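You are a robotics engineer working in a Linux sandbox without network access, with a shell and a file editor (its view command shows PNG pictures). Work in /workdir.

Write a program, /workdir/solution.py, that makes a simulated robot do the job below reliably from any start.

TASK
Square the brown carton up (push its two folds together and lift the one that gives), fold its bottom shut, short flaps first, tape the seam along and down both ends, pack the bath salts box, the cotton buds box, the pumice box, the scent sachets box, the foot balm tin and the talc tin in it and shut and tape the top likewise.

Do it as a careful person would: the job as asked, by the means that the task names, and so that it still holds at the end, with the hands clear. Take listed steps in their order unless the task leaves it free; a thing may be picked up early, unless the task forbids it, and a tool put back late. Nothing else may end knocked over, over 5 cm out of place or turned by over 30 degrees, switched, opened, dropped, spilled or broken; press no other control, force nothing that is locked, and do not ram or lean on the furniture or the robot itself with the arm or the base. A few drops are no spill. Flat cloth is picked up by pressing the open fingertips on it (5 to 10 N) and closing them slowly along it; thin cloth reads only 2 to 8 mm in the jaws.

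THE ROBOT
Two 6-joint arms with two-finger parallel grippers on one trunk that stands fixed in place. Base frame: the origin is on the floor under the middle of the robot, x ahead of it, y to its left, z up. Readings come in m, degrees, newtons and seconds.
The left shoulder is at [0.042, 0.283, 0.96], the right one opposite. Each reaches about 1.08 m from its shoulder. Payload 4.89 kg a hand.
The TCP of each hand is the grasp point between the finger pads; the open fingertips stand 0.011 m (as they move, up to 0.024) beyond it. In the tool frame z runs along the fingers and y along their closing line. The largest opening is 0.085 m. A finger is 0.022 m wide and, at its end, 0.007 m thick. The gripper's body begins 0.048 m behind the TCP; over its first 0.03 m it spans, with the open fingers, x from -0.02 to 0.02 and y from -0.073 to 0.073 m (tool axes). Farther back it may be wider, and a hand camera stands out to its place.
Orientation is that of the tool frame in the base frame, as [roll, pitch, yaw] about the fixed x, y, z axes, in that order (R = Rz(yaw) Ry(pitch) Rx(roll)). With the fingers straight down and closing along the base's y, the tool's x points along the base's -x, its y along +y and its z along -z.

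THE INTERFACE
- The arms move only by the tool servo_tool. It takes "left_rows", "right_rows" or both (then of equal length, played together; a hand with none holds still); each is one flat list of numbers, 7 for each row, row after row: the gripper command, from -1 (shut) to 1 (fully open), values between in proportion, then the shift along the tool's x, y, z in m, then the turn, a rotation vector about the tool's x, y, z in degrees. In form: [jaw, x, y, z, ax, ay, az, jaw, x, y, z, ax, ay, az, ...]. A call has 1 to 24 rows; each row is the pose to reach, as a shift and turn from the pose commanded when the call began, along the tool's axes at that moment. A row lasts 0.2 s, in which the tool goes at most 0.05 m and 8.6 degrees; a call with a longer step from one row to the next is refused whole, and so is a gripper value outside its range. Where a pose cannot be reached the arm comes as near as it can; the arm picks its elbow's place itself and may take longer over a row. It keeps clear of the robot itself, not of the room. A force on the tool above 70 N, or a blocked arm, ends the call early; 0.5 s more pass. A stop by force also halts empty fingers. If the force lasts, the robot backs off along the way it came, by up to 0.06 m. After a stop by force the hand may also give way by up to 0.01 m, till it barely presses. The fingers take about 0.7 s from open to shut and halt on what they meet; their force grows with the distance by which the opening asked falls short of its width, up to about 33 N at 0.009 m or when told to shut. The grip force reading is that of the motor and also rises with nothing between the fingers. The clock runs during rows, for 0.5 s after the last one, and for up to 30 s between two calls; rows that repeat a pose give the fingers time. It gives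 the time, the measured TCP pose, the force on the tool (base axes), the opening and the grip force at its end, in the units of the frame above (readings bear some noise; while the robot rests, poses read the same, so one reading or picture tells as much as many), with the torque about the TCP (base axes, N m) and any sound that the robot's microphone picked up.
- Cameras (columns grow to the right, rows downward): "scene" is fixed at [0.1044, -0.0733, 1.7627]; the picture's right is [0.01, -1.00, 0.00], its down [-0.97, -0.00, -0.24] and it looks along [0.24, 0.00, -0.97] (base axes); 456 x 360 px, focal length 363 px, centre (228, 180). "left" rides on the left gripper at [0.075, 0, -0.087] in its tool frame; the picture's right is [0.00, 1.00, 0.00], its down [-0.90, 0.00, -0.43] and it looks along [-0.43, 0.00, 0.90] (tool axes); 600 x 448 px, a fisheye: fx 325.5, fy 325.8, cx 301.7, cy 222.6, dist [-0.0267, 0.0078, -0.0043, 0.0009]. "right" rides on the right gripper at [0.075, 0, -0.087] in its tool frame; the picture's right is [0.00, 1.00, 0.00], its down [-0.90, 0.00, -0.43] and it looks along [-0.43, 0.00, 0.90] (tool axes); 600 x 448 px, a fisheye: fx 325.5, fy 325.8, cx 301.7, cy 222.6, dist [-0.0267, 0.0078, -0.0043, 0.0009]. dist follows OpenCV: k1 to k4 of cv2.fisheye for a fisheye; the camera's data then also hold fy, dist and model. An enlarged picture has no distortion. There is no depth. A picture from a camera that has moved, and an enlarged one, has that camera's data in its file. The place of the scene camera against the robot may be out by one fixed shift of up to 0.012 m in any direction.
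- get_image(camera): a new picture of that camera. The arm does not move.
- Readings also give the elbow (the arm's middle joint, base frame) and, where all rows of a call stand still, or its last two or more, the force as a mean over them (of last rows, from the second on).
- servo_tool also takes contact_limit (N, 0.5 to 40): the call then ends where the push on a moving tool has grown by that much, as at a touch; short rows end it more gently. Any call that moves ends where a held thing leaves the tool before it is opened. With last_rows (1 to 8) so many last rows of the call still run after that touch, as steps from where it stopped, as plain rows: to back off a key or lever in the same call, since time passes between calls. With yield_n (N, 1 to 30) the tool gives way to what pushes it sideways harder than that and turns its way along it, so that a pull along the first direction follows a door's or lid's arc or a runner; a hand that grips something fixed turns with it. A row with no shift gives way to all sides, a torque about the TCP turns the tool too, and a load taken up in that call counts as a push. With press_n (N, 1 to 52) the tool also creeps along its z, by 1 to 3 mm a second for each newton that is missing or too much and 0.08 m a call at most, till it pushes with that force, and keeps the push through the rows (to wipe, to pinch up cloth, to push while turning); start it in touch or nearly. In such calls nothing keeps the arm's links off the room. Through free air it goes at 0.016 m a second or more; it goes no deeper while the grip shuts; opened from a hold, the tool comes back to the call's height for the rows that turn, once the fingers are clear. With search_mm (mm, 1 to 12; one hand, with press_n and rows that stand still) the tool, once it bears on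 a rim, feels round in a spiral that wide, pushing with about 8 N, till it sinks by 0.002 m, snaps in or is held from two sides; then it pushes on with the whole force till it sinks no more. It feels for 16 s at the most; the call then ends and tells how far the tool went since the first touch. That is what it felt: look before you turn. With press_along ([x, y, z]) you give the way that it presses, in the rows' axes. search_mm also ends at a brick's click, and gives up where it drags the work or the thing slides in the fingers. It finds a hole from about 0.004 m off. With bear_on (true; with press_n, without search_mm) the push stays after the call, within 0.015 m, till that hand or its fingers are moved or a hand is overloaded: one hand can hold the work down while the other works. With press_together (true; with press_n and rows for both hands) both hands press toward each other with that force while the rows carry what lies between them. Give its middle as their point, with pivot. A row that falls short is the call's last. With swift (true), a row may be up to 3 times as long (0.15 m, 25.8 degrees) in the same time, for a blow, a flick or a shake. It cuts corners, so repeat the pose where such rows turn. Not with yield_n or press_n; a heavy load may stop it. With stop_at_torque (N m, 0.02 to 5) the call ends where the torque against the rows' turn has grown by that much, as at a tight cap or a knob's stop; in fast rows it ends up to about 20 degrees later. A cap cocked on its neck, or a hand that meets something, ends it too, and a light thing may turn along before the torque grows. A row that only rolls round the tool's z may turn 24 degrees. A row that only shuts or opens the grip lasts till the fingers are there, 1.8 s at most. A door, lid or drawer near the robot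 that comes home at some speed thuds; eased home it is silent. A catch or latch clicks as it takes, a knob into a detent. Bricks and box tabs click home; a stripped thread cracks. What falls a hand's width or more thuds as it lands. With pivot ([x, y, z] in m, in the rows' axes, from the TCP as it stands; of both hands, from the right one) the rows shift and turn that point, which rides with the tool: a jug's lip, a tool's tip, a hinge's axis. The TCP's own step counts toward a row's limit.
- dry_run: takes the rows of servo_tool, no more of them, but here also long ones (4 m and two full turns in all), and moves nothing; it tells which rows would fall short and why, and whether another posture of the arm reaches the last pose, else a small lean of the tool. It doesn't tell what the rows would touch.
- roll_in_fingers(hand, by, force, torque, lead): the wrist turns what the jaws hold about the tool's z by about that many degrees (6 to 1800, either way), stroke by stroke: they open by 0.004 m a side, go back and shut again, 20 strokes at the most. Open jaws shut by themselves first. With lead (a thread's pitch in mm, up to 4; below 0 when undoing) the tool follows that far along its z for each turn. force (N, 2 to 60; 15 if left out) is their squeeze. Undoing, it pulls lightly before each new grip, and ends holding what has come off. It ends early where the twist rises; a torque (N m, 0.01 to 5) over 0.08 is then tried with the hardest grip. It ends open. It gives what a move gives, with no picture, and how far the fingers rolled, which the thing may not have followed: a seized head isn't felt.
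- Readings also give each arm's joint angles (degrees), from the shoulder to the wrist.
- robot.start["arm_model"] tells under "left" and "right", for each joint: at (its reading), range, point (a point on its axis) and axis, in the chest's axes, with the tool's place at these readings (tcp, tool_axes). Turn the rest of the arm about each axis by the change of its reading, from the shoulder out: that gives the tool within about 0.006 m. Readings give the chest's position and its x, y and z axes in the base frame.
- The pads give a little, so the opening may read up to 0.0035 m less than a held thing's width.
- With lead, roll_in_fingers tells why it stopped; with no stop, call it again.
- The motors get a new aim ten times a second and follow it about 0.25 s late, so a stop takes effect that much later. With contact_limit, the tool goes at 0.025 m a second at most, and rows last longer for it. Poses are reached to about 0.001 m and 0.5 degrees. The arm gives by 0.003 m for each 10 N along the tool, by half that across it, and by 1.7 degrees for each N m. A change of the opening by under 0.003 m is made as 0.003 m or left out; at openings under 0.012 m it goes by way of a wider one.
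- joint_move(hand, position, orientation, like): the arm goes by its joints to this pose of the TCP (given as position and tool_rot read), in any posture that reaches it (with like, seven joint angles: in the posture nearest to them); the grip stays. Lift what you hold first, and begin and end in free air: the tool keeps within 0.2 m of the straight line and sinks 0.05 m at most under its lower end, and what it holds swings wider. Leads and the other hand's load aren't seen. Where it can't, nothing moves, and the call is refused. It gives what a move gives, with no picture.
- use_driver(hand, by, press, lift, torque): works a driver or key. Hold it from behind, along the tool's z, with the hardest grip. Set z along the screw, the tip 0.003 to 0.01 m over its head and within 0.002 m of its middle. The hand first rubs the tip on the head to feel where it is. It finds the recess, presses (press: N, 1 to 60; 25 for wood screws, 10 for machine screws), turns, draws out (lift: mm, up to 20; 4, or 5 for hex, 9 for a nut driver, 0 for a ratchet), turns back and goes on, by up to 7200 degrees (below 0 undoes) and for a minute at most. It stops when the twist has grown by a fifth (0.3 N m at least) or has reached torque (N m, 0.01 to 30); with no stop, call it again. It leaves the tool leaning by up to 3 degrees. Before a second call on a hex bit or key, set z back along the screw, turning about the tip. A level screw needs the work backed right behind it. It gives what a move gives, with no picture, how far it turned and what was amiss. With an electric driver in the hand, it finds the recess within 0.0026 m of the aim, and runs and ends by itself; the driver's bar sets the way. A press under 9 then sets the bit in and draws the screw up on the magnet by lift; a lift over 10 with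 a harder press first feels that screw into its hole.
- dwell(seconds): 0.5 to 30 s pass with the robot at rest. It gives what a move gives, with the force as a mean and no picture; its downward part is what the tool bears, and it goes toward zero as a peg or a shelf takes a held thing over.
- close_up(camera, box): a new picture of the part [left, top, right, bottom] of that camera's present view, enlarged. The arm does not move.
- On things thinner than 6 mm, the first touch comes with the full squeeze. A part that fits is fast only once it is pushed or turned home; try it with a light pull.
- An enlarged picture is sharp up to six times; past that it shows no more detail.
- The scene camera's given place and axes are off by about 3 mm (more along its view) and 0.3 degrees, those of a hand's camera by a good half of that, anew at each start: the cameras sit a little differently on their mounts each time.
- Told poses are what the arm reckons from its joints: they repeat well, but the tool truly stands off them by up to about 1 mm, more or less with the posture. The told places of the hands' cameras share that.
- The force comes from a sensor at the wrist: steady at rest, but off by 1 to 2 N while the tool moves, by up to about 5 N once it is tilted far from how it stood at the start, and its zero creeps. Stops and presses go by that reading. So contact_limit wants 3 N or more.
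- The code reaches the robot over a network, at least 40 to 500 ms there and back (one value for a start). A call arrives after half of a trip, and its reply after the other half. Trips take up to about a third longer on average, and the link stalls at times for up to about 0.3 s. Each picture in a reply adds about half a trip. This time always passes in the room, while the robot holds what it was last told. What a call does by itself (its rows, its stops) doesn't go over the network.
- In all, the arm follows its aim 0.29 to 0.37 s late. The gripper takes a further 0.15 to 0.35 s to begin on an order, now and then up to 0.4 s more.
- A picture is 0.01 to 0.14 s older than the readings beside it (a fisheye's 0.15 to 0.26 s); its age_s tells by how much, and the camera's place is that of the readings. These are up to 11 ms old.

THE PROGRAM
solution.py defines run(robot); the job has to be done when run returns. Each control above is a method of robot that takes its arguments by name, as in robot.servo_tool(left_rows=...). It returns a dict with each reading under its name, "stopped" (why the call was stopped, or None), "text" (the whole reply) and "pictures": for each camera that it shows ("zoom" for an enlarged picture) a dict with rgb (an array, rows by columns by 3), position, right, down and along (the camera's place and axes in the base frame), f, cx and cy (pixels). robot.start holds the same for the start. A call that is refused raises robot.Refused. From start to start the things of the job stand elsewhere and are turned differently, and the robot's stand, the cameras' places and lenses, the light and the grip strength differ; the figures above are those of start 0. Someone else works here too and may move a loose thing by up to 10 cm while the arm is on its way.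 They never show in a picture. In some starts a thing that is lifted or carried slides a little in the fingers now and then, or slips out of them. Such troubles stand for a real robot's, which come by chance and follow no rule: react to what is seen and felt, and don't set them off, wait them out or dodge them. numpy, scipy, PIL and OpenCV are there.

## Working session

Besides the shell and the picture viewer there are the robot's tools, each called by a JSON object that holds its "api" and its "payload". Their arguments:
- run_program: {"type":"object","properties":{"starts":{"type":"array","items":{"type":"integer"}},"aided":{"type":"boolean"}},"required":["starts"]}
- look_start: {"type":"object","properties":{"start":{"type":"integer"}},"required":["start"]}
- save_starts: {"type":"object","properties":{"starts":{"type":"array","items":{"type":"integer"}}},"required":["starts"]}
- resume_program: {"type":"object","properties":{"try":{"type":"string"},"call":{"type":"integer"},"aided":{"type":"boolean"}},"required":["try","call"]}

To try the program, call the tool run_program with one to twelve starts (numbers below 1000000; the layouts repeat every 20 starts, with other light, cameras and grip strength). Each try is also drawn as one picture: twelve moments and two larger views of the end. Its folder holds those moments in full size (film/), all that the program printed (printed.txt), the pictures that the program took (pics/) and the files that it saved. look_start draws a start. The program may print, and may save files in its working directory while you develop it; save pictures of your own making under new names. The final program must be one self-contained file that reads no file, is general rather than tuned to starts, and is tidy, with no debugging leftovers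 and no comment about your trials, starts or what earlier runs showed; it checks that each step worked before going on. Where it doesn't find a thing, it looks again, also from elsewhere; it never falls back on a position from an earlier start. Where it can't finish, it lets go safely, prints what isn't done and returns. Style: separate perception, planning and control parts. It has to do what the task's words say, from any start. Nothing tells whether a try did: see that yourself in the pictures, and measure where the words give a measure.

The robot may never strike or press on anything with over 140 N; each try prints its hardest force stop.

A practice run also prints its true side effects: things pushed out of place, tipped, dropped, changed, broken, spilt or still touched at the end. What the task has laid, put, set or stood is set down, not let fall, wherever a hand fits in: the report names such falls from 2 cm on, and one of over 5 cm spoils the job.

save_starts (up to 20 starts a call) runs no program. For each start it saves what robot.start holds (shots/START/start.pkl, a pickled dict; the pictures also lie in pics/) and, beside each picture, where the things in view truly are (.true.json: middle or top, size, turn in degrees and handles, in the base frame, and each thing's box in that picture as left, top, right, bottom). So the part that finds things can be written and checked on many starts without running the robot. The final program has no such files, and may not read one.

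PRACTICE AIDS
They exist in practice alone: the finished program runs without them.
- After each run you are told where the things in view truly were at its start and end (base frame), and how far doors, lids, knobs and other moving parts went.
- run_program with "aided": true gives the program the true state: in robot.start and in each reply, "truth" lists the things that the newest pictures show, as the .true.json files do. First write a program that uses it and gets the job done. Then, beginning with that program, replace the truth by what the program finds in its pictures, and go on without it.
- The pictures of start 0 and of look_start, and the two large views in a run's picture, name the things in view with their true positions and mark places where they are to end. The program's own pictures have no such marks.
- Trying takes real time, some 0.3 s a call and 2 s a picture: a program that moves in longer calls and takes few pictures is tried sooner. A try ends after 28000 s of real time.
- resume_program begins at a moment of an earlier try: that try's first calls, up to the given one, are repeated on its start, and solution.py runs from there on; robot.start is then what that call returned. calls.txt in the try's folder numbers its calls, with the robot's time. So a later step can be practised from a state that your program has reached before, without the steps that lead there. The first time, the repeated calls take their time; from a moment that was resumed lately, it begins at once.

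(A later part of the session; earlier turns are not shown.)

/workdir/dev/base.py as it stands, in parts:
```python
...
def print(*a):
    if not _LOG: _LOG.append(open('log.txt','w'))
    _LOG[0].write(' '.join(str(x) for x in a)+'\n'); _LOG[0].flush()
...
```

{"api": "run_program", "payload": {"starts": [63,87,107,60,74,75,76,77,78,79,80,81], "aided": false}}

```text
start 63: the program ran to its end; ended at 1076 s after 440 calls; force stops 0; side effects: none; picture: runs/056_start63/film.png
truly, at the start (base frame, m): brown carton middle [0.434, 0.177, 0.75], turned 78.0 degrees; bath salts box middle [0.449, -0.197, 0.766], turned 78.0 degrees; brown carton inside top [0.478, 0.168, 0.826], turned 78.0 degrees; cotton buds box middle [0.56, -0.063, 0.764], turned -90.0 degrees; pumice box middle [0.364, -0.115, 0.762], turned 131.0 degrees; scent sachets box middle [0.447, -0.004, 0.763], turned 41.0 degrees; foot balm tin middle [0.356, -0.213, 0.763], turned 165.0 degrees; talc tin middle [0.34, -0.031, 0.767], turned -25.0 degrees; brown carton back bottom flap middle [0.552, 0.305, 0.759], turned to 0.0 degrees (shut 90.0, open 0.0); carton leaflet middle [0.751, -0.001, 0.873], turned -88.0 degrees; brown carton back wall middle [0.465, 0.324, 0.759], turned to 178.0 degrees (shut 90.0, open 0.0); brown carton front bottom flap middle [0.521, 0.158, 0.75], turned to 0.0 degrees (shut 90.0, open 0.0); red tape gun middle [0.457, 0.522, 0.777], turned -2.0 degrees; brown carton left bottom flap middle [0.51, 0.125, 0.756], turned to 0.0 degrees (shut 90.0, open 0.0); packing board middle [0.455, 0.195, 0.744], turned -90.0 degrees; brown carton back top flap middle [0.379, 0.342, 0.759], turned to 0.0 degrees (shut 90.0, open 0.0)
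truly, at the end (base frame, m): brown carton middle [0.422, 0.194, 0.8], turned 59.0 degrees
truly, parts that move: brown carton back bottom flap turns from 90 (shut) to 0 (open) degrees: 0 at the start, 0 to 90.3 on the way, 90 at the end; brown carton back wall turns from 90 (shut) to 0 (open) degrees: 178 at the start, 52.9 to 178 on the way, 92.5 at the end; brown carton front bottom flap turns from 90 (shut) to 0 (open) degrees: 0 at the start, 0 to 90.3 on the way, 90 at the end; brown carton left bottom flap turns from 90 (shut) to 0 (open) degrees: 0 at the start, 0 to 139.6 on the way, 89.7 at the end; brown carton back top flap turns from 90 (shut) to 0 (open) degrees: 0 at the start, -0.9 to 90.3 on the way, 90.2 at the end; brown carton right wall turns from 90 (shut) to 0 (open) degrees: 2 at the start, 2 to 89.4 on the way, 87.5 at the end; brown carton right top flap turns from 90 (shut) to 0 (open) degrees: -0 at the start, -0 to 108.8 on the way, 89.9 at the end; brown carton left top flap turns from 90 (shut) to 0 (open) degrees: 0 at the start, 0 to 107.2 on the way, 89.9 at the end

start 87: the program ran to its end; ended at 1203 s after 420 calls; force stops 0; side effects: tape gun on the floor; picture: runs/056_start87/film.png
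truly, at the start (base frame, m): bath salts box middle [0.609, -0.262, 0.766], turned -36.0 degrees; brown carton inside top [0.821, 0.183, 0.826], turned -135.0 degrees; cotton buds box middle [0.721, -0.166, 0.764], turned -162.0 degrees; pumice box middle [0.555, -0.166, 0.762], turned -135.0 degrees; scent sachets box middle [0.62, -0.104, 0.763], turned 43.0 degrees; foot balm tin middle [0.452, -0.105, 0.763], turned -150.0 degrees; talc tin middle [0.514, -0.025, 0.767], turned -125.0 degrees; brown carton front bottom flap middle [0.789, 0.215, 0.75], turned to 0.0 degrees (shut 90.0, open 0.0); brown carton left bottom flap middle [0.817, 0.237, 0.756], turned to 0.0 degrees (shut 90.0, open 0.0); brown carton back bottom flap middle [0.683, 0.109, 0.759], turned to 0.0 degrees (shut 90.0, open 0.0); brown carton right bottom flap middle [0.661, 0.081, 0.752], turned to -0.0 degrees (shut 90.0, open 0.0); brown carton left wall middle [0.877, 0.177, 0.756], turned to 2.0 degrees (shut 90.0, open 0.0); brown carton back wall middle [0.746, 0.046, 0.759], turned to 178.0 degrees (shut 90.0, open 0.0); packing board middle [0.813, 0.099, 0.744], turned -135.0 degrees; brown carton right wall middle [0.721, 0.021, 0.752], turned to 2.0 degrees (shut 90.0, open 0.0); brown carton left top flap middle [0.937, 0.117, 0.756], turned to 0.0 degrees (shut 90.0, open 0.0)
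truly, at the end (base frame, m): brown carton middle [0.638, 0.154, 0.874], turned -132.0 degrees; bath salts box middle [0.61, -0.262, 0.766], turned -36.0 degrees; brown carton inside top [0.695, 0.103, 0.919], turned -132.0 degrees; cotton buds box middle [0.721, -0.166, 0.764], turned -162.0 degrees; pumice box middle [0.555, -0.166, 0.762], turned -135.0 degrees; scent sachets box middle [0.62, -0.104, 0.763], turned 43.0 degrees; foot balm tin middle [0.452, -0.105, 0.763], turned -150.0 degrees; talc tin middle [0.514, -0.025, 0.767], turned -125.0 degrees; brown carton right bottom flap middle [0.645, 0.045, 0.921], turned to 90.0 degrees (shut 90.0, open 0.0); brown carton right wall middle [0.618, 0.017, 0.874], turned to 87.5 degrees (shut 90.0, open 0.0); brown carton back bottom flap middle [0.72, 0.072, 0.925], turned to 90.3 degrees (shut 90.0, open 0.0); brown carton back wall middle [0.748, 0.047, 0.874], turned to 92.5 degrees (shut 90.0, open 0.0); carton leaflet middle [0.898, -0.279, 0.873], turned -136.0 degrees; brown carton right top flap middle [0.618, 0.017, 0.79], turned to -0.0 degrees (shut 90.0, open 0.0); brown carton front bottom flap middle [0.667, 0.129, 0.925], turned to 90.2 degrees (shut 90.0, open 0.0); brown carton back top flap middle [0.747, 0.047, 0.786], turned to 1.4 degrees (shut 90.0, open 0.0)
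truly, parts that move: brown carton front bottom flap turns from 90 (shut) to 0 (open) degrees: 0 at the start, 0 to 90.3 on the way, 90.2 at the end; brown carton left bottom flap turns from 90 (shut) to 0 (open) degrees: 0 at the start, 0 to 141.3 on the way, 90 at the end; brown carton back bottom flap turns from 90 (shut) to 0 (open) degrees: 0 at the start, 0 to 90.3 on the way, 90.3 at the end; brown carton right bottom flap turns from 90 (shut) to 0 (open) degrees: -0 at the start, -0 to 139.1 on the way, 90 at the end; brown carton left wall turns from 90 (shut) to 0 (open) degrees: 2 at the start, 2 to 126.8 on the way, 87.5 at the end; brown carton back wall turns from 90 (shut) to 0 (open) degrees: 178 at the start, 53.2 to 178 on the way, 92.5 at the end; brown carton right wall turns from 90 (shut) to 0 (open) degrees: 2 at the start, 2 to 90.1 on the way, 87.5 at the end; brown carton left top flap turns from 90 (shut) to 0 (open) degrees: 0 at the start, 0 to 0 on the way, 0 at the end
Stopped: the tape gun is not to be seen. Not done: tape the bottom; put the tape gun back; turn the carton upright; pack the goods; fold the top's short flaps; fold the top's long flaps; tape the top.
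Not packed: bath salts box, cotton buds box, pumice box, scent sachets box, foot balm tin, talc tin.

start 107: the program ran to its end; ended at 1435 s after 589 calls; force stops 0; side effects: none; picture: runs/056_start107/film.png
truly, at the start (base frame, m): bath salts box middle [0.609, -0.262, 0.766], turned -36.0 degrees; brown carton inside top [0.821, 0.183, 0.826], turned -135.0 degrees; cotton buds box middle [0.721, -0.166, 0.764], turned -162.0 degrees; pumice box middle [0.555, -0.166, 0.762], turned -135.0 degrees; scent sachets box middle [0.62, -0.104, 0.763], turned 43.0 degrees; foot balm tin middle [0.452, -0.105, 0.763], turned -150.0 degrees; talc tin middle [0.514, -0.025, 0.767], turned -125.0 degrees; brown carton back bottom flap middle [0.683, 0.109, 0.759], turned to 0.0 degrees (shut 90.0, open 0.0); brown carton right bottom flap middle [0.661, 0.081, 0.752], turned to -0.0 degrees (shut 90.0, open 0.0); brown carton front bottom flap middle [0.789, 0.215, 0.75], turned to 0.0 degrees (shut 90.0, open 0.0); brown carton left bottom flap middle [0.817, 0.237, 0.756], turned to 0.0 degrees (shut 90.0, open 0.0); brown carton right wall middle [0.721, 0.021, 0.752], turned to 2.0 degrees (shut 90.0, open 0.0); brown carton back wall middle [0.746, 0.046, 0.759], turned to 178.0 degrees (shut 90.0, open 0.0); brown carton right top flap middle [0.781, -0.039, 0.752], turned to -0.0 degrees (shut 90.0, open 0.0); carton leaflet middle [0.898, -0.279, 0.873], turned -136.0 degrees; packing board middle [0.813, 0.099, 0.744], turned -135.0 degrees
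truly, at the end (base frame, m): brown carton middle [0.765, -0.019, 0.8], turned -136.0 degrees
truly, parts that move: brown carton back bottom flap turns from 90 (shut) to 0 (open) degrees: 0 at the start, 0 to 90.3 on the way, 90 at the end; brown carton right bottom flap turns from 90 (shut) to 0 (open) degrees: -0 at the start, -0 to 145.1 on the way, 89.7 at the end; brown carton front bottom flap turns from 90 (shut) to 0 (open) degrees: 0 at the start, 0 to 90.3 on the way, 90 at the end; brown carton left bottom flap turns from 90 (shut) to 0 (open) degrees: 0 at the start, 0 to 135.7 on the way, 89.7 at the end; brown carton right wall turns from 90 (shut) to 0 (open) degrees: 2 at the start, 2 to 89.6 on the way, 89.3 at the end; brown carton back wall turns from 90 (shut) to 0 (open) degrees: 178 at the start, 53.3 to 178 on the way, 90.7 at the end; brown carton right top flap turns from 90 (shut) to 0 (open) degrees: -0 at the start, -0 to 107.4 on the way, 89.9 at the end; brown carton left wall turns from 90 (shut) to 0 (open) degrees: 2 at the start, 2 to 126.7 on the way, 89.3 at the end

start 60: the program ran to its end; ended at 1146 s after 412 calls; force stops 0; side effects: none; picture: runs/056_start60/film.png
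truly, at the start (base frame, m): brown carton middle [0.395, 0.16, 0.75], turned -90.0 degrees; bath salts box middle [0.402, -0.156, 0.766], turned 8.0 degrees; brown carton inside top [0.35, 0.16, 0.826], turned -90.0 degrees; cotton buds box middle [0.517, -0.175, 0.764], turned -55.0 degrees; pumice box middle [0.257, -0.283, 0.762], turned -91.0 degrees; scent sachets box middle [0.416, -0.312, 0.763], turned -7.0 degrees; foot balm tin middle [0.334, -0.293, 0.763], turned -70.0 degrees; talc tin middle [0.291, -0.203, 0.767], turned 19.0 degrees; brown carton left top flap middle [0.48, 0.195, 0.756], turned to 0.0 degrees (shut 90.0, open 0.0); brown carton front top flap middle [0.484, 0.16, 0.75], turned to 0.0 degrees (shut 90.0, open 0.0); carton leaflet middle [0.724, -0.065, 0.873], turned -88.0 degrees; brown carton left wall middle [0.395, 0.195, 0.756], turned to 2.0 degrees (shut 90.0, open 0.0); red tape gun middle [0.407, 0.422, 0.777], turned -2.0 degrees; brown carton back top flap middle [0.484, 0.01, 0.759], turned to 0.0 degrees (shut 90.0, open 0.0); packing board middle [0.405, 0.095, 0.744], turned -90.0 degrees; brown carton right top flap middle [0.48, -0.025, 0.752], turned to -0.0 degrees (shut 90.0, open 0.0)
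truly, at the end (base frame, m): brown carton middle [0.5, 0.108, 0.8], turned -112.0 degrees
truly, parts that move: brown carton left top flap turns from 90 (shut) to 0 (open) degrees: 0 at the start, 0 to 109 on the way, 89.9 at the end; brown carton front top flap turns from 90 (shut) to 0 (open) degrees: 0 at the start, 0 to 90.3 on the way, 90.2 at the end; brown carton left wall turns from 90 (shut) to 0 (open) degrees: 2 at the start, 2 to 127.2 on the way, 87.4 at the end; brown carton back top flap turns from 90 (shut) to 0 (open) degrees: 0 at the start, -1.1 to 90.3 on the way, 90.1 at the end; brown carton right top flap turns from 90 (shut) to 0 (open) degrees: -0 at the start, -0 to 108.2 on the way, 89.9 at the end; brown carton left bottom flap turns from 90 (shut) to 0 (open) degrees: 0 at the start, 0 to 140.2 on the way, 89.7 at the end; brown carton front bottom flap turns from 90 (shut) to 0 (open) degrees: 0 at the start, -0.4 to 90.3 on the way, 90 at the end; brown carton right bottom flap turns from 90 (shut) to 0 (open) degrees: -0 at the start, -0 to 141.3 on the way, 89.7 at the end

start 74: the program ran to its end; ended at 986 s after 404 calls; force stops 0; side effects: none; picture: runs/056_start74/film.png
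truly, at the start (base frame, m): bath salts box middle [0.484, -0.237, 0.766], turned -135.0 degrees; brown carton inside top [0.679, 0.183, 0.826], turned -135.0 degrees; cotton buds box middle [0.586, -0.158, 0.764], turned 136.0 degrees; pumice box middle [0.38, -0.137, 0.762], turned -161.0 degrees; scent sachets box middle [0.498, -0.125, 0.763], turned -33.0 degrees; foot balm tin middle [0.299, -0.06, 0.763], turned -42.0 degrees; talc tin middle [0.41, 0.014, 0.767], turned 100.0 degrees; carton leaflet middle [0.775, -0.267, 0.873], turned -137.0 degrees; brown carton front bottom flap middle [0.648, 0.215, 0.75], turned to 0.0 degrees (shut 90.0, open 0.0); brown carton back bottom flap middle [0.542, 0.109, 0.759], turned to 0.0 degrees (shut 90.0, open 0.0); brown carton left bottom flap middle [0.675, 0.237, 0.756], turned to 0.0 degrees (shut 90.0, open 0.0); brown carton back top flap middle [0.667, -0.017, 0.759], turned to 0.0 degrees (shut 90.0, open 0.0); brown carton right bottom flap middle [0.52, 0.081, 0.752], turned to -0.0 degrees (shut 90.0, open 0.0); brown carton left wall middle [0.736, 0.177, 0.756], turned to 2.0 degrees (shut 90.0, open 0.0); brown carton back wall middle [0.605, 0.046, 0.759], turned to 178.0 degrees (shut 90.0, open 0.0); brown carton right wall middle [0.58, 0.021, 0.752], turned to 2.0 degrees (shut 90.0, open 0.0)
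truly, at the end (base frame, m): brown carton middle [0.733, 0.052, 0.8], turned -128.0 degrees
truly, parts that move: brown carton front bottom flap turns from 90 (shut) to 0 (open) degrees: 0 at the start, 0 to 90.3 on the way, 90 at the end; brown carton back bottom flap turns from 90 (shut) to 0 (open) degrees: 0 at the start, 0 to 90.3 on the way, 90 at the end; brown carton left bottom flap turns from 90 (shut) to 0 (open) degrees: 0 at the start, 0 to 136.7 on the way, 89.7 at the end; brown carton back top flap turns from 90 (shut) to 0 (open) degrees: 0 at the start, 0 to 90.3 on the way, 90.2 at the end; brown carton right bottom flap turns from 90 (shut) to 0 (open) degrees: -0 at the start, -0 to 140.9 on the way, 89.7 at the end; brown carton left wall turns from 90 (shut) to 0 (open) degrees: 2 at the start, 2 to 127.2 on the way, 88.3 at the end; brown carton back wall turns from 90 (shut) to 0 (open) degrees: 178 at the start, 52.8 to 178 on the way, 91.7 at the end; brown carton right wall turns from 90 (shut) to 0 (open) degrees: 2 at the start, 2 to 90.3 on the way, 88.3 at the end

start 75: the program ran to its end; ended at 1229 s after 517 calls; force stops 0; side effects: none; picture: runs/056_start75/film.png
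truly, at the start (base frame, m): bath salts box middle [0.316, -0.203, 0.766], turned 95.0 degrees; brown carton inside top [0.4, 0.11, 0.826], turned -90.0 degrees; cotton buds box middle [0.594, -0.311, 0.764], turned 116.0 degrees; pumice box middle [0.434, -0.359, 0.762], turned -159.0 degrees; scent sachets box middle [0.46, -0.217, 0.763], turned -90.0 degrees; foot balm tin middle [0.3, -0.351, 0.763], turned 150.0 degrees; talc tin middle [0.393, -0.258, 0.767], turned 65.0 degrees; brown carton left top flap middle [0.53, 0.145, 0.756], turned to 0.0 degrees (shut 90.0, open 0.0); brown carton front top flap middle [0.534, 0.11, 0.75], turned to 0.0 degrees (shut 90.0, open 0.0); brown carton back top flap middle [0.534, -0.04, 0.759], turned to 0.0 degrees (shut 90.0, open 0.0); brown carton left wall middle [0.445, 0.145, 0.756], turned to 2.0 degrees (shut 90.0, open 0.0); packing board middle [0.455, 0.045, 0.744], turned -90.0 degrees; carton leaflet middle [0.76, -0.065, 0.873], turned -94.0 degrees; brown carton back wall middle [0.445, -0.04, 0.759], turned to 178.0 degrees (shut 90.0, open 0.0); brown carton right top flap middle [0.53, -0.075, 0.752], turned to -0.0 degrees (shut 90.0, open 0.0); brown carton right wall middle [0.445, -0.075, 0.752], turned to 2.0 degrees (shut 90.0, open 0.0)
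truly, at the end (base frame, m): brown carton middle [0.496, 0.103, 0.8], turned -113.0 degrees
truly, parts that move: brown carton left top flap turns from 90 (shut) to 0 (open) degrees: 0 at the start, 0 to 109.8 on the way, 89.9 at the end; brown carton front top flap turns from 90 (shut) to 0 (open) degrees: 0 at the start, -0.6 to 90.3 on the way, 90.2 at the end; brown carton back top flap turns from 90 (shut) to 0 (open) degrees: 0 at the start, -2.5 to 90.3 on the way, 90.2 at the end; brown carton left wall turns from 90 (shut) to 0 (open) degrees: 2 at the start, 2 to 127.2 on the way, 87.4 at the end; brown carton back wall turns from 90 (shut) to 0 (open) degrees: 178 at the start, 52.8 to 178 on the way, 92.6 at the end; brown carton right top flap turns from 90 (shut) to 0 (open) degrees: -0 at the start, -0 to 108.1 on the way, 89.9 at the end; brown carton right wall turns from 90 (shut) to 0 (open) degrees: 2 at the start, 2 to 127.2 on the way, 87.4 at the end; brown carton left bottom flap turns from 90 (shut) to 0 (open) degrees: 0 at the start, 0 to 137.6 on the way, 89.7 at the end

start 76: the program ran to its end; ended at 1066 s after 440 calls; force stops 0; side effects: none; picture: runs/056_start76/film.png
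truly, at the start (base frame, m): brown carton middle [0.545, 0.26, 0.75], turned -90.0 degrees; bath salts box middle [0.66, -0.175, 0.766], turned -90.0 degrees; brown carton inside top [0.5, 0.26, 0.826], turned -90.0 degrees; cotton buds box middle [0.685, -0.077, 0.764], turned -73.0 degrees; pumice box middle [0.56, -0.175, 0.762], turned -90.0 degrees; scent sachets box middle [0.588, -0.065, 0.763], turned -7.0 degrees; foot balm tin middle [0.459, -0.216, 0.763], turned -90.0 degrees; talc tin middle [0.506, -0.083, 0.767], turned -66.0 degrees; red tape gun middle [0.557, 0.522, 0.777], turned -2.0 degrees; brown carton left top flap middle [0.63, 0.295, 0.756], turned to 0.0 degrees (shut 90.0, open 0.0); brown carton front top flap middle [0.634, 0.26, 0.75], turned to 0.0 degrees (shut 90.0, open 0.0); brown carton left wall middle [0.545, 0.295, 0.756], turned to 2.0 degrees (shut 90.0, open 0.0); brown carton left bottom flap middle [0.46, 0.295, 0.756], turned to 0.0 degrees (shut 90.0, open 0.0); packing board middle [0.555, 0.195, 0.744], turned -90.0 degrees; brown carton front bottom flap middle [0.456, 0.26, 0.75], turned to 0.0 degrees (shut 90.0, open 0.0); brown carton right wall middle [0.545, 0.075, 0.752], turned to 2.0 degrees (shut 90.0, open 0.0)
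truly, at the end (base frame, m): brown carton middle [0.563, 0.213, 0.8], turned -111.0 degrees
truly, parts that move: brown carton left top flap turns from 90 (shut) to 0 (open) degrees: 0 at the start, 0 to 109.3 on the way, 90 at the end; brown carton front top flap turns from 90 (shut) to 0 (open) degrees: 0 at the start, -0.4 to 90.3 on the way, 90.3 at the end; brown carton left wall turns from 90 (shut) to 0 (open) degrees: 2 at the start, 2 to 126.7 on the way, 88.2 at the end; brown carton left bottom flap turns from 90 (shut) to 0 (open) degrees: 0 at the start, 0 to 135.8 on the way, 89.7 at the end; brown carton front bottom flap turns from 90 (shut) to 0 (open) degrees: 0 at the start, 0 to 90.3 on the way, 90 at the end; brown carton right wall turns from 90 (shut) to 0 (open) degrees: 2 at the start, 2 to 126.7 on the way, 88.2 at the end; brown carton back top flap turns from 90 (shut) to 0 (open) degrees: 0 at the start, -0.7 to 90.3 on the way, 90.2 at the end; brown carton back wall turns from 90 (shut) to 0 (open) degrees: 178 at the start, 53.3 to 178 on the way, 91.8 at the end

start 77: the program ran to its end; ended at 1093 s after 417 calls; force stops 0; side effects: none; picture: runs/056_start77/film.png
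truly, at the start (base frame, m): brown carton middle [0.432, 0.152, 0.75], turned -90.0 degrees; bath salts box middle [0.566, -0.267, 0.766], turned 124.0 degrees; brown carton inside top [0.387, 0.152, 0.826], turned -90.0 degrees; cotton buds box middle [0.545, -0.172, 0.764], turned -90.0 degrees; pumice box middle [0.385, -0.298, 0.762], turned -94.0 degrees; scent sachets box middle [0.442, -0.152, 0.763], turned -113.0 degrees; foot balm tin middle [0.368, -0.16, 0.763], turned 90.0 degrees; talc tin middle [0.292, -0.188, 0.767], turned 49.0 degrees; carton leaflet middle [0.775, -0.09, 0.873], turned -88.0 degrees; brown carton left top flap middle [0.517, 0.187, 0.756], turned to 0.0 degrees (shut 90.0, open 0.0); red tape gun middle [0.445, 0.414, 0.777], turned -2.0 degrees; brown carton front top flap middle [0.521, 0.152, 0.75], turned to 0.0 degrees (shut 90.0, open 0.0); brown carton left wall middle [0.432, 0.187, 0.756], turned to 2.0 degrees (shut 90.0, open 0.0); packing board middle [0.442, 0.087, 0.744], turned -90.0 degrees; brown carton right top flap middle [0.516, -0.033, 0.752], turned to -0.0 degrees (shut 90.0, open 0.0); brown carton left bottom flap middle [0.347, 0.187, 0.756], turned to 0.0 degrees (shut 90.0, open 0.0)
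truly, at the end (base frame, m): brown carton middle [0.511, 0.102, 0.8], turned -112.0 degrees
truly, parts that move: brown carton left top flap turns from 90 (shut) to 0 (open) degrees: 0 at the start, 0 to 109.1 on the way, 89.9 at the end; brown carton front top flap turns from 90 (shut) to 0 (open) degrees: 0 at the start, -0.1 to 90.3 on the way, 90.2 at the end; brown carton left wall turns from 90 (shut) to 0 (open) degrees: 2 at the start, 2 to 127 on the way, 88.3 at the end; brown carton right top flap turns from 90 (shut) to 0 (open) degrees: -0 at the start, -0 to 108.3 on the way, 89.9 at the end; brown carton left bottom flap turns from 90 (shut) to 0 (open) degrees: 0 at the start, 0 to 140.8 on the way, 89.7 at the end; brown carton right wall turns from 90 (shut) to 0 (open) degrees: 2 at the start, 2 to 127 on the way, 88.3 at the end; brown carton front bottom flap turns from 90 (shut) to 0 (open) degrees: 0 at the start, 0 to 90.3 on the way, 90 at the end; brown carton right bottom flap turns from 90 (shut) to 0 (open) degrees: -0 at the start, -0 to 139.8 on the way, 89.7 at the end

start 78: the program ran to its end; ended at 1101 s after 426 calls; force stops 0; side effects: none; picture: runs/056_start78/film.png
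truly, at the start (base frame, m): bath salts box middle [0.568, -0.317, 0.766], turned 114.0 degrees; brown carton inside top [0.39, 0.106, 0.826], turned -90.0 degrees; cotton buds box middle [0.571, -0.223, 0.764], turned 168.0 degrees; pumice box middle [0.418, -0.344, 0.762], turned 86.0 degrees; scent sachets box middle [0.447, -0.222, 0.763], turned -90.0 degrees; foot balm tin middle [0.378, -0.263, 0.763], turned -21.0 degrees; talc tin middle [0.284, -0.227, 0.767], turned 139.0 degrees; brown carton left top flap middle [0.519, 0.14, 0.756], turned to 0.0 degrees (shut 90.0, open 0.0); brown carton front top flap middle [0.523, 0.105, 0.75], turned to 0.0 degrees (shut 90.0, open 0.0); brown carton left wall middle [0.434, 0.141, 0.756], turned to 2.0 degrees (shut 90.0, open 0.0); red tape gun middle [0.447, 0.367, 0.777], turned -2.0 degrees; packing board middle [0.444, 0.04, 0.744], turned -90.0 degrees; brown carton back top flap middle [0.522, -0.045, 0.759], turned to 0.0 degrees (shut 90.0, open 0.0); brown carton left bottom flap middle [0.349, 0.141, 0.756], turned to 0.0 degrees (shut 90.0, open 0.0); brown carton front bottom flap middle [0.345, 0.106, 0.75], turned to 0.0 degrees (shut 90.0, open 0.0); brown carton back wall middle [0.433, -0.044, 0.759], turned to 178.0 degrees (shut 90.0, open 0.0)
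truly, at the end (base frame, m): brown carton middle [0.543, 0.041, 0.8], turned -121.0 degrees; brown carton inside top [0.477, 0.08, 0.756], turned -121.0 degrees
truly, parts that move: brown carton left top flap turns from 90 (shut) to 0 (open) degrees: 0 at the start, 0 to 109.1 on the way, 89.9 at the end; brown carton front top flap turns from 90 (shut) to 0 (open) degrees: 0 at the start, -0.2 to 90.3 on the way, 90.3 at the end; brown carton left wall turns from 90 (shut) to 0 (open) degrees: 2 at the start, 2 to 126.6 on the way, 87.6 at the end; brown carton back top flap turns from 90 (shut) to 0 (open) degrees: 0 at the start, -1.3 to 90.3 on the way, 90.2 at the end; brown carton left bottom flap turns from 90 (shut) to 0 (open) degrees: 0 at the start, 0 to 138.5 on the way, 89.7 at the end; brown carton front bottom flap turns from 90 (shut) to 0 (open) degrees: 0 at the start, -0.3 to 90.3 on the way, 90 at the end; brown carton back wall turns from 90 (shut) to 0 (open) degrees: 178 at the start, 53.4 to 178 on the way, 92.4 at the end; brown carton right top flap turns from 90 (shut) to 0 (open) degrees: -0 at the start, -0 to 108.4 on the way, 89.9 at the end

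start 79: the program ran to its end; ended at 975 s after 411 calls; force stops 0; side effects: none; picture: runs/056_start79/film.png
truly, at the start (base frame, m): bath salts box middle [0.51, -0.275, 0.766], turned -90.0 degrees; brown carton inside top [0.35, 0.16, 0.826], turned -90.0 degrees; cotton buds box middle [0.51, -0.163, 0.764], turned -90.0 degrees; pumice box middle [0.41, -0.275, 0.762], turned -90.0 degrees; scent sachets box middle [0.41, -0.167, 0.763], turned -90.0 degrees; foot balm tin middle [0.248, -0.246, 0.763], turned -33.0 degrees; talc tin middle [0.316, -0.146, 0.767], turned 169.0 degrees; carton leaflet middle [0.708, -0.06, 0.873], turned -87.0 degrees; brown carton left top flap middle [0.48, 0.195, 0.756], turned to 0.0 degrees (shut 90.0, open 0.0); brown carton front top flap middle [0.484, 0.16, 0.75], turned to 0.0 degrees (shut 90.0, open 0.0); brown carton right top flap middle [0.48, -0.025, 0.752], turned to -0.0 degrees (shut 90.0, open 0.0); brown carton left wall middle [0.395, 0.195, 0.756], turned to 2.0 degrees (shut 90.0, open 0.0); brown carton back top flap middle [0.484, 0.01, 0.759], turned to 0.0 degrees (shut 90.0, open 0.0); red tape gun middle [0.407, 0.422, 0.777], turned -2.0 degrees; packing board middle [0.405, 0.095, 0.744], turned -90.0 degrees; brown carton right wall middle [0.395, -0.025, 0.752], turned to 2.0 degrees (shut 90.0, open 0.0)
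truly, at the end (base frame, m): brown carton middle [0.505, 0.112, 0.8], turned -112.0 degrees
truly, parts that move: brown carton left top flap turns from 90 (shut) to 0 (open) degrees: 0 at the start, 0 to 107.8 on the way, 89.9 at the end; brown carton front top flap turns from 90 (shut) to 0 (open) degrees: 0 at the start, -0.2 to 90.3 on the way, 90.2 at the end; brown carton right top flap turns from 90 (shut) to 0 (open) degrees: -0 at the start, -0 to 109.4 on the way, 89.9 at the end; brown carton left wall turns from 90 (shut) to 0 (open) degrees: 2 at the start, 2 to 127 on the way, 87.5 at the end; brown carton back top flap turns from 90 (shut) to 0 (open) degrees: 0 at the start, -1.2 to 90.3 on the way, 90.2 at the end; brown carton right wall turns from 90 (shut) to 0 (open) degrees: 2 at the start, 2 to 127 on the way, 87.5 at the end; brown carton left bottom flap turns from 90 (shut) to 0 (open) degrees: 0 at the start, 0 to 139.3 on the way, 89.7 at the end; brown carton front bottom flap turns from 90 (shut) to 0 (open) degrees: 0 at the start, -0.1 to 90.3 on the way, 90 at the end

start 80: the program ran to its end; ended at 1099 s after 424 calls; force stops 0; side effects: none; picture: runs/056_start80/film.png
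truly, at the start (base frame, m): bath salts box middle [0.402, -0.156, 0.766], turned 8.0 degrees; brown carton inside top [0.35, 0.16, 0.826], turned -90.0 degrees; cotton buds box middle [0.517, -0.175, 0.764], turned -55.0 degrees; pumice box middle [0.257, -0.283, 0.762], turned -91.0 degrees; scent sachets box middle [0.416, -0.312, 0.763], turned -7.0 degrees; foot balm tin middle [0.334, -0.293, 0.763], turned -70.0 degrees; talc tin middle [0.291, -0.203, 0.767], turned 19.0 degrees; brown carton left top flap middle [0.48, 0.195, 0.756], turned to 0.0 degrees (shut 90.0, open 0.0); brown carton front top flap middle [0.484, 0.16, 0.75], turned to 0.0 degrees (shut 90.0, open 0.0); brown carton left wall middle [0.395, 0.195, 0.756], turned to 2.0 degrees (shut 90.0, open 0.0); red tape gun middle [0.406, 0.422, 0.777], turned -2.0 degrees; packing board middle [0.405, 0.095, 0.744], turned -90.0 degrees; brown carton back top flap middle [0.484, 0.01, 0.759], turned to 0.0 degrees (shut 90.0, open 0.0); carton leaflet middle [0.724, -0.064, 0.873], turned -88.0 degrees; brown carton left bottom flap middle [0.31, 0.195, 0.756], turned to 0.0 degrees (shut 90.0, open 0.0); brown carton right top flap middle [0.48, -0.025, 0.752], turned to -0.0 degrees (shut 90.0, open 0.0)
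truly, at the end (base frame, m): brown carton middle [0.503, 0.111, 0.8], turned -110.0 degrees
truly, parts that move: brown carton left top flap turns from 90 (shut) to 0 (open) degrees: 0 at the start, 0 to 109.4 on the way, 89.9 at the end; brown carton front top flap turns from 90 (shut) to 0 (open) degrees: 0 at the start, 0 to 90.3 on the way, 90.3 at the end; brown carton left wall turns from 90 (shut) to 0 (open) degrees: 2 at the start, 2 to 126.8 on the way, 90.1 at the end; brown carton back top flap turns from 90 (shut) to 0 (open) degrees: 0 at the start, -0.4 to 90.3 on the way, 90.2 at the end; brown carton left bottom flap turns from 90 (shut) to 0 (open) degrees: 0 at the start, 0 to 141.2 on the way, 89.7 at the end; brown carton right top flap turns from 90 (shut) to 0 (open) degrees: -0 at the start, -0 to 108.7 on the way, 89.9 at the end; brown carton right wall turns from 90 (shut) to 0 (open) degrees: 2 at the start, 2 to 126.8 on the way, 90.2 at the end; brown carton front bottom flap turns from 90 (shut) to 0 (open) degrees: 0 at the start, -0.2 to 90.3 on the way, 90 at the end

start 81: the program ran to its end; ended at 1109 s after 424 calls; force stops 0; side effects: none; picture: runs/056_start81/film.png
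truly, at the start (base frame, m): brown carton middle [0.446, 0.26, 0.75], turned -102.0 degrees; bath salts box middle [0.575, -0.178, 0.766], turned 7.0 degrees; brown carton inside top [0.402, 0.269, 0.826], turned -102.0 degrees; cotton buds box middle [0.588, -0.09, 0.764], turned -13.0 degrees; pumice box middle [0.469, -0.166, 0.762], turned -143.0 degrees; scent sachets box middle [0.416, -0.062, 0.763], turned -156.0 degrees; foot balm tin middle [0.3, -0.179, 0.763], turned -42.0 degrees; talc tin middle [0.314, -0.077, 0.767], turned -19.0 degrees; brown carton right top flap middle [0.492, 0.062, 0.752], turned to -0.0 degrees (shut 90.0, open 0.0); red tape gun middle [0.457, 0.522, 0.777], turned -2.0 degrees; brown carton back top flap middle [0.503, 0.095, 0.759], turned to 0.0 degrees (shut 90.0, open 0.0); brown carton left top flap middle [0.536, 0.278, 0.756], turned to 0.0 degrees (shut 90.0, open 0.0); brown carton right wall middle [0.409, 0.079, 0.752], turned to 2.0 degrees (shut 90.0, open 0.0); brown carton back wall middle [0.416, 0.113, 0.759], turned to 178.0 degrees (shut 90.0, open 0.0); brown carton left wall middle [0.453, 0.295, 0.756], turned to 2.0 degrees (shut 90.0, open 0.0); brown carton front top flap middle [0.533, 0.242, 0.75], turned to 0.0 degrees (shut 90.0, open 0.0)
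truly, at the end (base frame, m): brown carton middle [0.555, 0.208, 0.8], turned -112.0 degrees
truly, parts that move: brown carton right top flap turns from 90 (shut) to 0 (open) degrees: -0 at the start, -0 to 108.8 on the way, 89.9 at the end; brown carton back top flap turns from 90 (shut) to 0 (open) degrees: 0 at the start, -0.2 to 90.3 on the way, 90.2 at the end; brown carton left top flap turns from 90 (shut) to 0 (open) degrees: 0 at the start, 0 to 108.4 on the way, 89.9 at the end; brown carton right wall turns from 90 (shut) to 0 (open) degrees: 2 at the start, 2 to 126.8 on the way, 88.9 at the end; brown carton back wall turns from 90 (shut) to 0 (open) degrees: 178 at the start, 53.2 to 178 on the way, 91.1 at the end; brown carton left wall turns from 90 (shut) to 0 (open) degrees: 2 at the start, 2 to 126.8 on the way, 88.9 at the end; brown carton front top flap turns from 90 (shut) to 0 (open) degrees: 0 at the start, -3.9 to 90.3 on the way, 90.3 at the end; brown carton left bottom flap turns from 90 (shut) to 0 (open) degrees: 0 at the start, 0 to 137 on the way, 89.7 at the end
```

```bash
cd /workdir && cp -r src tmp/src_v11 && grep -H "SETBACK\|tape_seen\|leant" runs/056_*/log.txt | cut -c6-250
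```

```text
056_start107/log.txt:117 318 SETBACK <run_path>.Setback: the gun has slid too far in the fingers ['tape', 'lay_strip']
056_start107/log.txt:210 536 tape_seen [1.0, 1.0, 1.0] (0.0s)
056_start107/log.txt:289 711 SETBACK <run_path>.Setback: the pumice box does not go down into the carton ['pack_one']
056_start107/log.txt:485 1181 SETBACK <run_path>.OutOfReach: out of reach ['tape', 'lay_strip', 'go', 'play', 'play']
056_start107/log.txt:583 1419 tape_seen [1.0, 1.0, 1.0] (0.0s)
056_start60/log.txt:150 434 tape_seen [1.0, 1.0, 1.0] (0.0s)
056_start60/log.txt:406 1126 tape_seen [1.0, 1.0, 1.0] (0.0s)
056_start63/log.txt:158 400 tape_seen [1.0, 1.0, 1.0] (0.0s)
056_start63/log.txt:435 1062 tape_seen [1.0, 1.0, 1.0] (0.0s)
056_start74/log.txt:145 380 tape_seen [1.0, 1.0, 1.0] (0.0s)
056_start74/log.txt:399 971 tape_seen [1.0, 1.0, 1.0] (0.0s)
056_start75/log.txt:161 397 tape_seen [1.0, 1.0, 0.0] (0.0s)
056_start75/log.txt:164 401 tape_seen [1.0, 1.0, 0.0] (0.0s)
056_start75/log.txt:164 401 SETBACK <run_path>.Setback: the tape does not cover the seam and both ends ['tape']
056_start75/log.txt:248 583 tape_seen [1.0, 1.0, 1.0] (0.0s)
056_start75/log.txt:512 1214 tape_seen [1.0, 1.0, 1.0] (0.0s)
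056_start76/log.txt:163 417 tape_seen [1.0, 1.0, 1.0] (0.0s)
056_start76/log.txt:210 546 SETBACK <run_path>.Setback: something is in the way at the bath salts box ['pack_one', 'take_good']
056_start76/log.txt:435 1052 tape_seen [1.0, 1.0, 1.0] (0.0s)
056_start77/log.txt:159 424 tape_seen [1.0, 1.0, 1.0] (0.0s)
056_start77/log.txt:411 1072 tape_seen [1.0, 1.0, 1.0] (0.0s)
056_start78/log.txt:152 400 tape_seen [1.0, 1.0, 1.0] (0.0s)
056_start78/log.txt:420 1083 tape_seen [1.0, 1.0, 1.0] (0.0s)
056_start79/log.txt:150 368 tape_seen [1.0, 1.0, 1.0] (0.0s)
056_start79/log.txt:405 959 tape_seen [1.0, 1.0, 1.0] (0.0s)
056_start80/log.txt:166 439 tape_seen [1.0, 1.0, 1.0] (0.0s)
056_start80/log.txt:418 1081 tape_seen [1.0, 1.0, 1.0] (0.0s)
056_start81/log.txt:169 463 tape_seen [1.0, 1.0, 1.0] (0.0s)
056_start81/log.txt:418 1088 tape_seen [1.0, 1.0, 1.0] (0.0s)
056_start87/log.txt:175 536 SETBACK <run_path>.Setback: stopped in row 12 (left hand): the held thing left the tool; the commanded pose is now the measured one ['tape', 'empty_hands', '<lambda>', 'put_gun_down', 'approach', 'travel', 'follow', '
056_start87/log.txt:214 639 SETBACK <run_path>.Setback: the tape gun is not to be seen ['set_right', 'locate']
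056_start87/log.txt:249 731 SETBACK <run_path>.Setback: the tape gun is not to be seen ['set_right', 'locate']
056_start87/log.txt:284 826 SETBACK <run_path>.Setback: the tape gun is not to be seen ['set_right', 'locate']
056_start87/log.txt:313 912 SETBACK <run_path>.Setback: the tape gun is not to be seen ['set_right', 'locate']
056_start87/log.txt:348 1006 SETBACK <run_path>.Setback: the tape gun is not to be seen ['set_right', 'locate']
056_start87/log.txt:383 1099 SETBACK <run_path>.Setback: the tape gun is not to be seen ['set_right', 'locate']
056_start87/log.txt:420 1202 SETBACK <run_path>.Setback: the arms have no room ['set_right', 'tip_over', 'pick_option']
```

View /workdir/runs/056_start87/film.png

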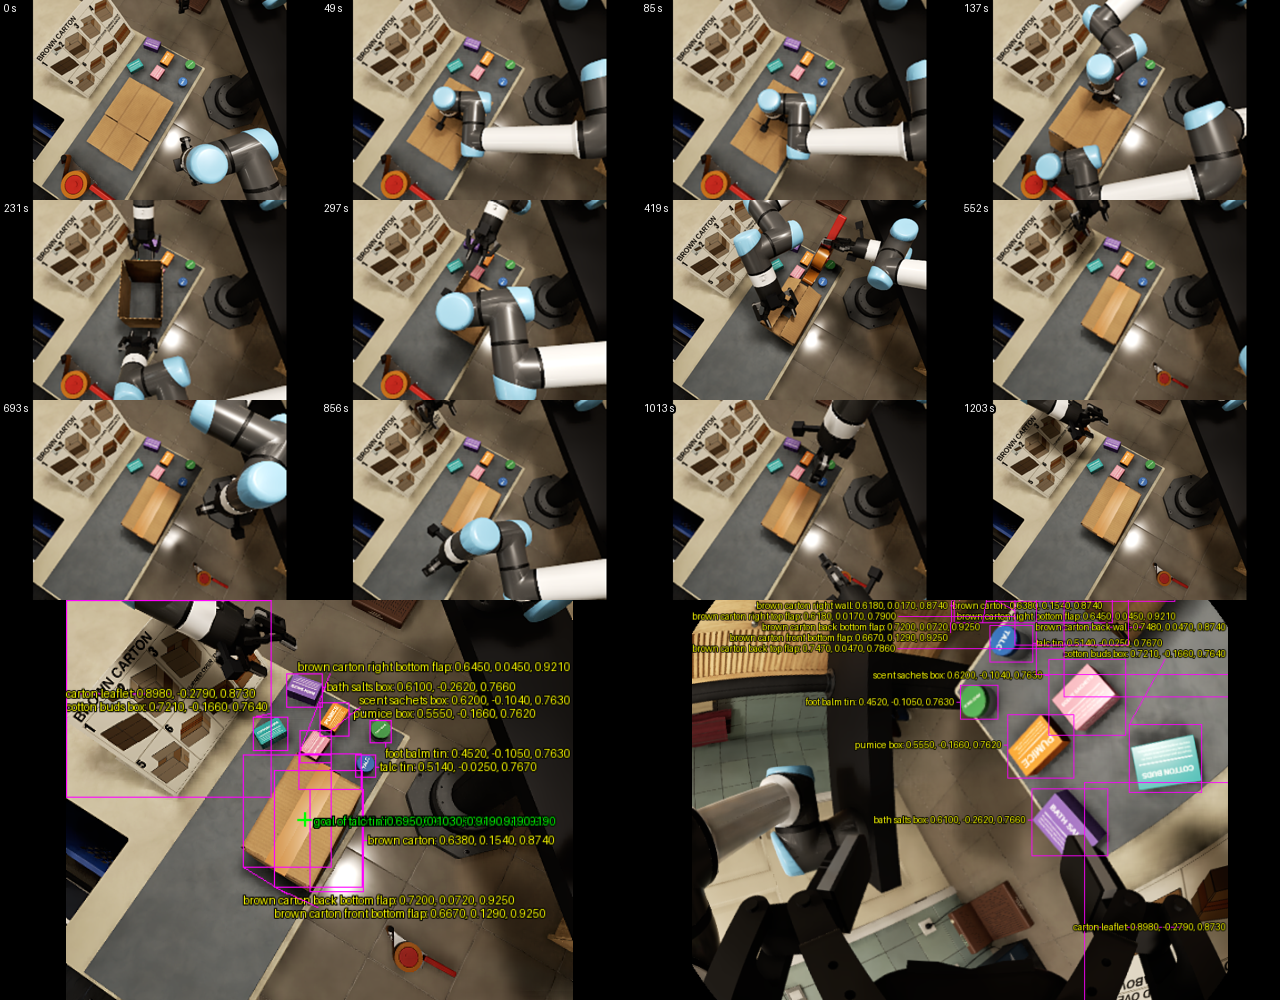

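```bash
cd /workdir && grep -n "" runs/056_start87/log.txt | awk -F'[: ]' '$2>=160 && $2<=178' | cut -c1-220; python3 - <<'E'
import re
for l in open('runs/056_start87/calls.txt'):
    if l.split()[0] in ('171','172','173','174','175','176'): print(l[:300].strip())
E
echo; grep -n "" runs/056_start107/log.txt | awk -F'[: ]' '($2>=108 && $2<=119) || ($2>=283 && $2<=290) || ($2>=474 && $2<=488)' | cut -c1-220
```

```text
125:160 489 tape/lay_strip/press/go l z1108 e3.8 F[-2.  -0.6  0.4] T[-0.2 -9.1  1. ] o22.0 g38
126:161 492 tape/lay_strip/press/go l z1110 e4.4 F[-2.6 -0.6  1.2] T[ 0.3 -8.9  1.4] o22.0 g38
127:162 494 tape/lay_strip/press/go l z1110 e3.3 F[-1.9 -0.1 -0.7] T[ 0.4 -9.3  1.7] o22.0 g38
128:163 496 tape/lay_strip/go l z1121 e2.4 F[-1.9  0.1 -7.9] T[-3.5 -5.2  1.5] o22.0 g38
129:164 496 gauge du -0.4 dw -12.2 
130:166 511 tape/lay_strip/go l z1007 e3.4 F[ 1.7  3.7 -7.1] T[ 1.7 -8.7  2. ] o22.0 g38
131:167 513 tape/lay_strip/land/go l z1008 e3.4 F[ 1.   3.3 -7.7] T[ 1.7 -9.   2.3] o22.0 g38
132:168 515 tape/lay_strip/press/go l z1012 e4.7 F[ 3.8  6.5 -7.8] T[  3.8 -11.4   1.9] o22.3 g38
133:169 518 tape/lay_strip/press/go l z991 e4.5 F[ 4.3  6.2 -6.4] T[  2.8 -10.9   3.4] o22.3 g37
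134:170 520 tape/lay_strip/press/go l z970 e4.8 F[ 3.7  5.1 -6.3] T[ 2.7 -9.8  3.4] o22.3 g38
135:171 522 tape/lay_strip/press/go l z970 e4.7 F[ 4.7  6.5 -7. ] T[  4.1 -11.7   3.5] o22.3 g38
136:172 528   MSG heard: snap
137:172 528 tape/lay_strip/go l z1125 e4.2 F[-1.6  0.6 -8.1] T[-3.4 -6.2  1.6] o22.3 g37
138:173 531 tape/lay_strip/back_off r z991 e11.6 F[-2.9 -0.3 -3.6] T[ 2.2 -1.4 -2.1] o18.0 g0
139:174 531 gauge du -0.4 dw -9.4 
140:175 536   MSG heard: thud
141:175 536   MSG stopped in row 12 (left hand): the held thing left the tool; the commanded pose is now the measured one
142:175 536 SETBACK <run_path>.Setback: stopped in row 12 (left hand): the held thing left the tool; the commanded pose is now the measured one ['tape', 'empty_hands', '<lambda>', 'put_gun_down', 'approach', 'travel', 'f
143:176 539   MSG heard: thud
144:176 539 empty_hands/let_go/grip l z1082 e0.1 F[-1.1  0.3 -3.6] T[-5.2 -2.7  1.5] o85.0 g0
145:178 545   route ok crossing ['left'] [-0.   0.1 -0.2 -0.2  0.1 -0.1 -0.1  0.  -0.2 -0.2  0.1 -0.1]
171 522.3 s servo_tool
172 528.5 s servo_tool
173 531.4 s servo_tool
174 531.9 s get_image
175 536.1 s servo_tool
176 539.4 s servo_tool

82:108 297 near sup 0.85 tape gun [1042.5  330.7] -47.3
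83:109 299 tape/take_gun l z807 e0.6 F[-0.1 -0.1  0.5] T[0.5 0.2 0. ] o55.1 g0
84:110 301 tape/take_gun l z777 e0.7 F[0.9 0.2 0.5] T[ 0.1  1.4 -0.2] o55.1 g0
85:111 303 tape/take_gun/grip l z777 e0.6 F[-0.7  0.6  0.9] T[-0.7 -0.6 -0.6] o22.0 g28
86:112 303 gauge du 0.0 dw 0.0 
87:113 308 tape/take_gun l z832 e1.0 F[ 1.2 -1.4 -2.2] T[ 4.   5.3 -1.2] o22.0 g28
88:114 309 tape/take_gun l z902 e0.4 F[ 1.8 -1.  -3.1] T[ 2.6  5.4 -2.2] o22.0 g28
89:116 318   route ok crossing ['left'] [ 0.   0.1 -0.   0.2  0.1  0.1 -0.  -0.1  0.2  0.  -0.3 -0. ]
90:117 318 gauge du 0.0 dw -34.0 
91:117 318 SETBACK <run_path>.Setback: the gun has slid too far in the fingers ['tape', 'lay_strip']
92:118 318 gauge du 0.0 dw -33.9 
231:283 702 pack_one/back_off l z844 e0.3 F[ 1.   1.1 -2.1] T[-1.1  1.2  0.2] o43.7 g9
232:284 703 pack_one l z844 e0.4 F[ 0.7  1.4 -1.8] T[-1.4  0.9  0.1] o43.7 g8
233:285 704   MSG stopped in row 4 (left hand): the force on the tool changed by as much as was asked; the commanded pose now lies on the row's line, as far along as the tool got
234:285 704 pack_one l z834 e0.0 F[ 0.5  1.3 -0.2] T[-1.9  0.8  0.1] o43.7 g8
235:286 706 pack_one/back_off l z844 e0.1 F[ 0.5  0.8 -2.2] T[-0.5  0.5  0. ] o43.7 g8
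236:287 708 pack_one l z845 e0.7 F[ 0.8  0.5 -2.3] T[-0.2  0.7  0.2] o43.7 g8
237:288 709   MSG stopped in row 4 (left hand): the force on the tool changed by as much as was asked; the commanded pose now lies on the row's line, as far along as the tool got
238:288 709 pack_one l z834 e0.0 F[ 0.7  1.3 -0.4] T[-1.5  0.6  0.2] o43.7 g8
239:289 711 pack_one/back_off l z845 e0.4 F[ 0.4  1.4 -2. ] T[-1.5  0.4  0. ] o43.7 g8
240:289 711 SETBACK <run_path>.Setback: the pumice box does not go down into the carton ['pack_one']
241:290 713 get_clear/get_clear/back_off l z925 e0.4 F[ 1.1  1.1 -2. ] T[-1.1  1.4  0.3] o43.7 g8
390:474 1162 gauge du -0.6 dw -13.6 
391:477 1162 find_carton sup 0.71 merit 1.89 [707.7  36.2] yaw -135.0 skew 0.0 roll -360 [85 48] [90 90] moved [ 1. -1.] |   (0.1s)
392:477 1162 find_carton sup 0.71 merit 1.89 [707.7  36.2] yaw -135.0 skew 0.0 roll -360 [85 48] [90 90] moved [ 1. -1.] |   (0.7s)
393:478 1167 tape/lay_strip/hold_down r z876 e3.7 F[-3.3  0.4  9.4] T[-1.6 -2.1  0. ] o83.2 g2
394:479 1170 tape/lay_strip/hold_down bear z867 F[-4.   4.1 25.5] T[-1.6 -0.6 -1. ]
395:480 1172 tape/lay_strip/land/go l z908 e1.5 F[ 0.8  0.9 -3.7] T[ 0.2  2.2 -2.2] o22.0 g28
396:481 1174 tape/lay_strip/press/go l z914 e3.8 F[-4.2 -4.6 -3.6] T[-4.8  7.  -1.7] o22.4 g28
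397:482 1176 tape/lay_strip/press/go l z920 e2.6 F[-3.4 -3.4 -4.4] T[-5.2  7.4 -2.7] o22.4 g27
398:483 1178   MSG heard: snap, rip
399:483 1178 tape/lay_strip/press/go l z944 e2.9 F[-3.3 -2.8 -4.9] T[-5.6  7.1 -3. ] o22.4 g28
400:484 1180 tape/lay_strip/press/go l z967 e2.8 F[-3.7 -3.2 -4.7] T[-4.8  6.3 -1.7] o22.4 g28
401:485 1181   MSG left hand out of reach, approached as far as the arm can: row 1 (row 1: the arm would meet the other arm; short by 0.006 m and 0.0 degrees)
402:485 1181 tape/lay_strip/go l z966 e0.0 F[-2.  -1.  -3.7] T[-1.5  4.3 -1.3] o22.4 g27
403:485 1181 SETBACK <run_path>.OutOfReach: out of reach ['tape', 'lay_strip', 'go', 'play', 'play']
404:486 1182   MSG left hand out of reach, approached as far as the arm can: row 3 (row 3: the arm would meet the other arm; short by 0.02 m and 0.0 degrees)
405:486 1182 get_clear/get_clear/back_off l z966 e0.0 F[-1.7 -1.  -3.7] T[-1.8  4.5 -2. ] o22.4 g28
406:487 1185 get_clear/get_clear/back_off r z940 e12.3 F[-2.4  1.4 -0.3] T[-0.7 -2.2 -2. ] o85.0 g0
407:488 1188 get_clear/get_clear/back_off l z1045 e0.4 F[ 0.8  0.8 -3.8] T[ 0.4  2.2 -2.2] o22.4 g28
```

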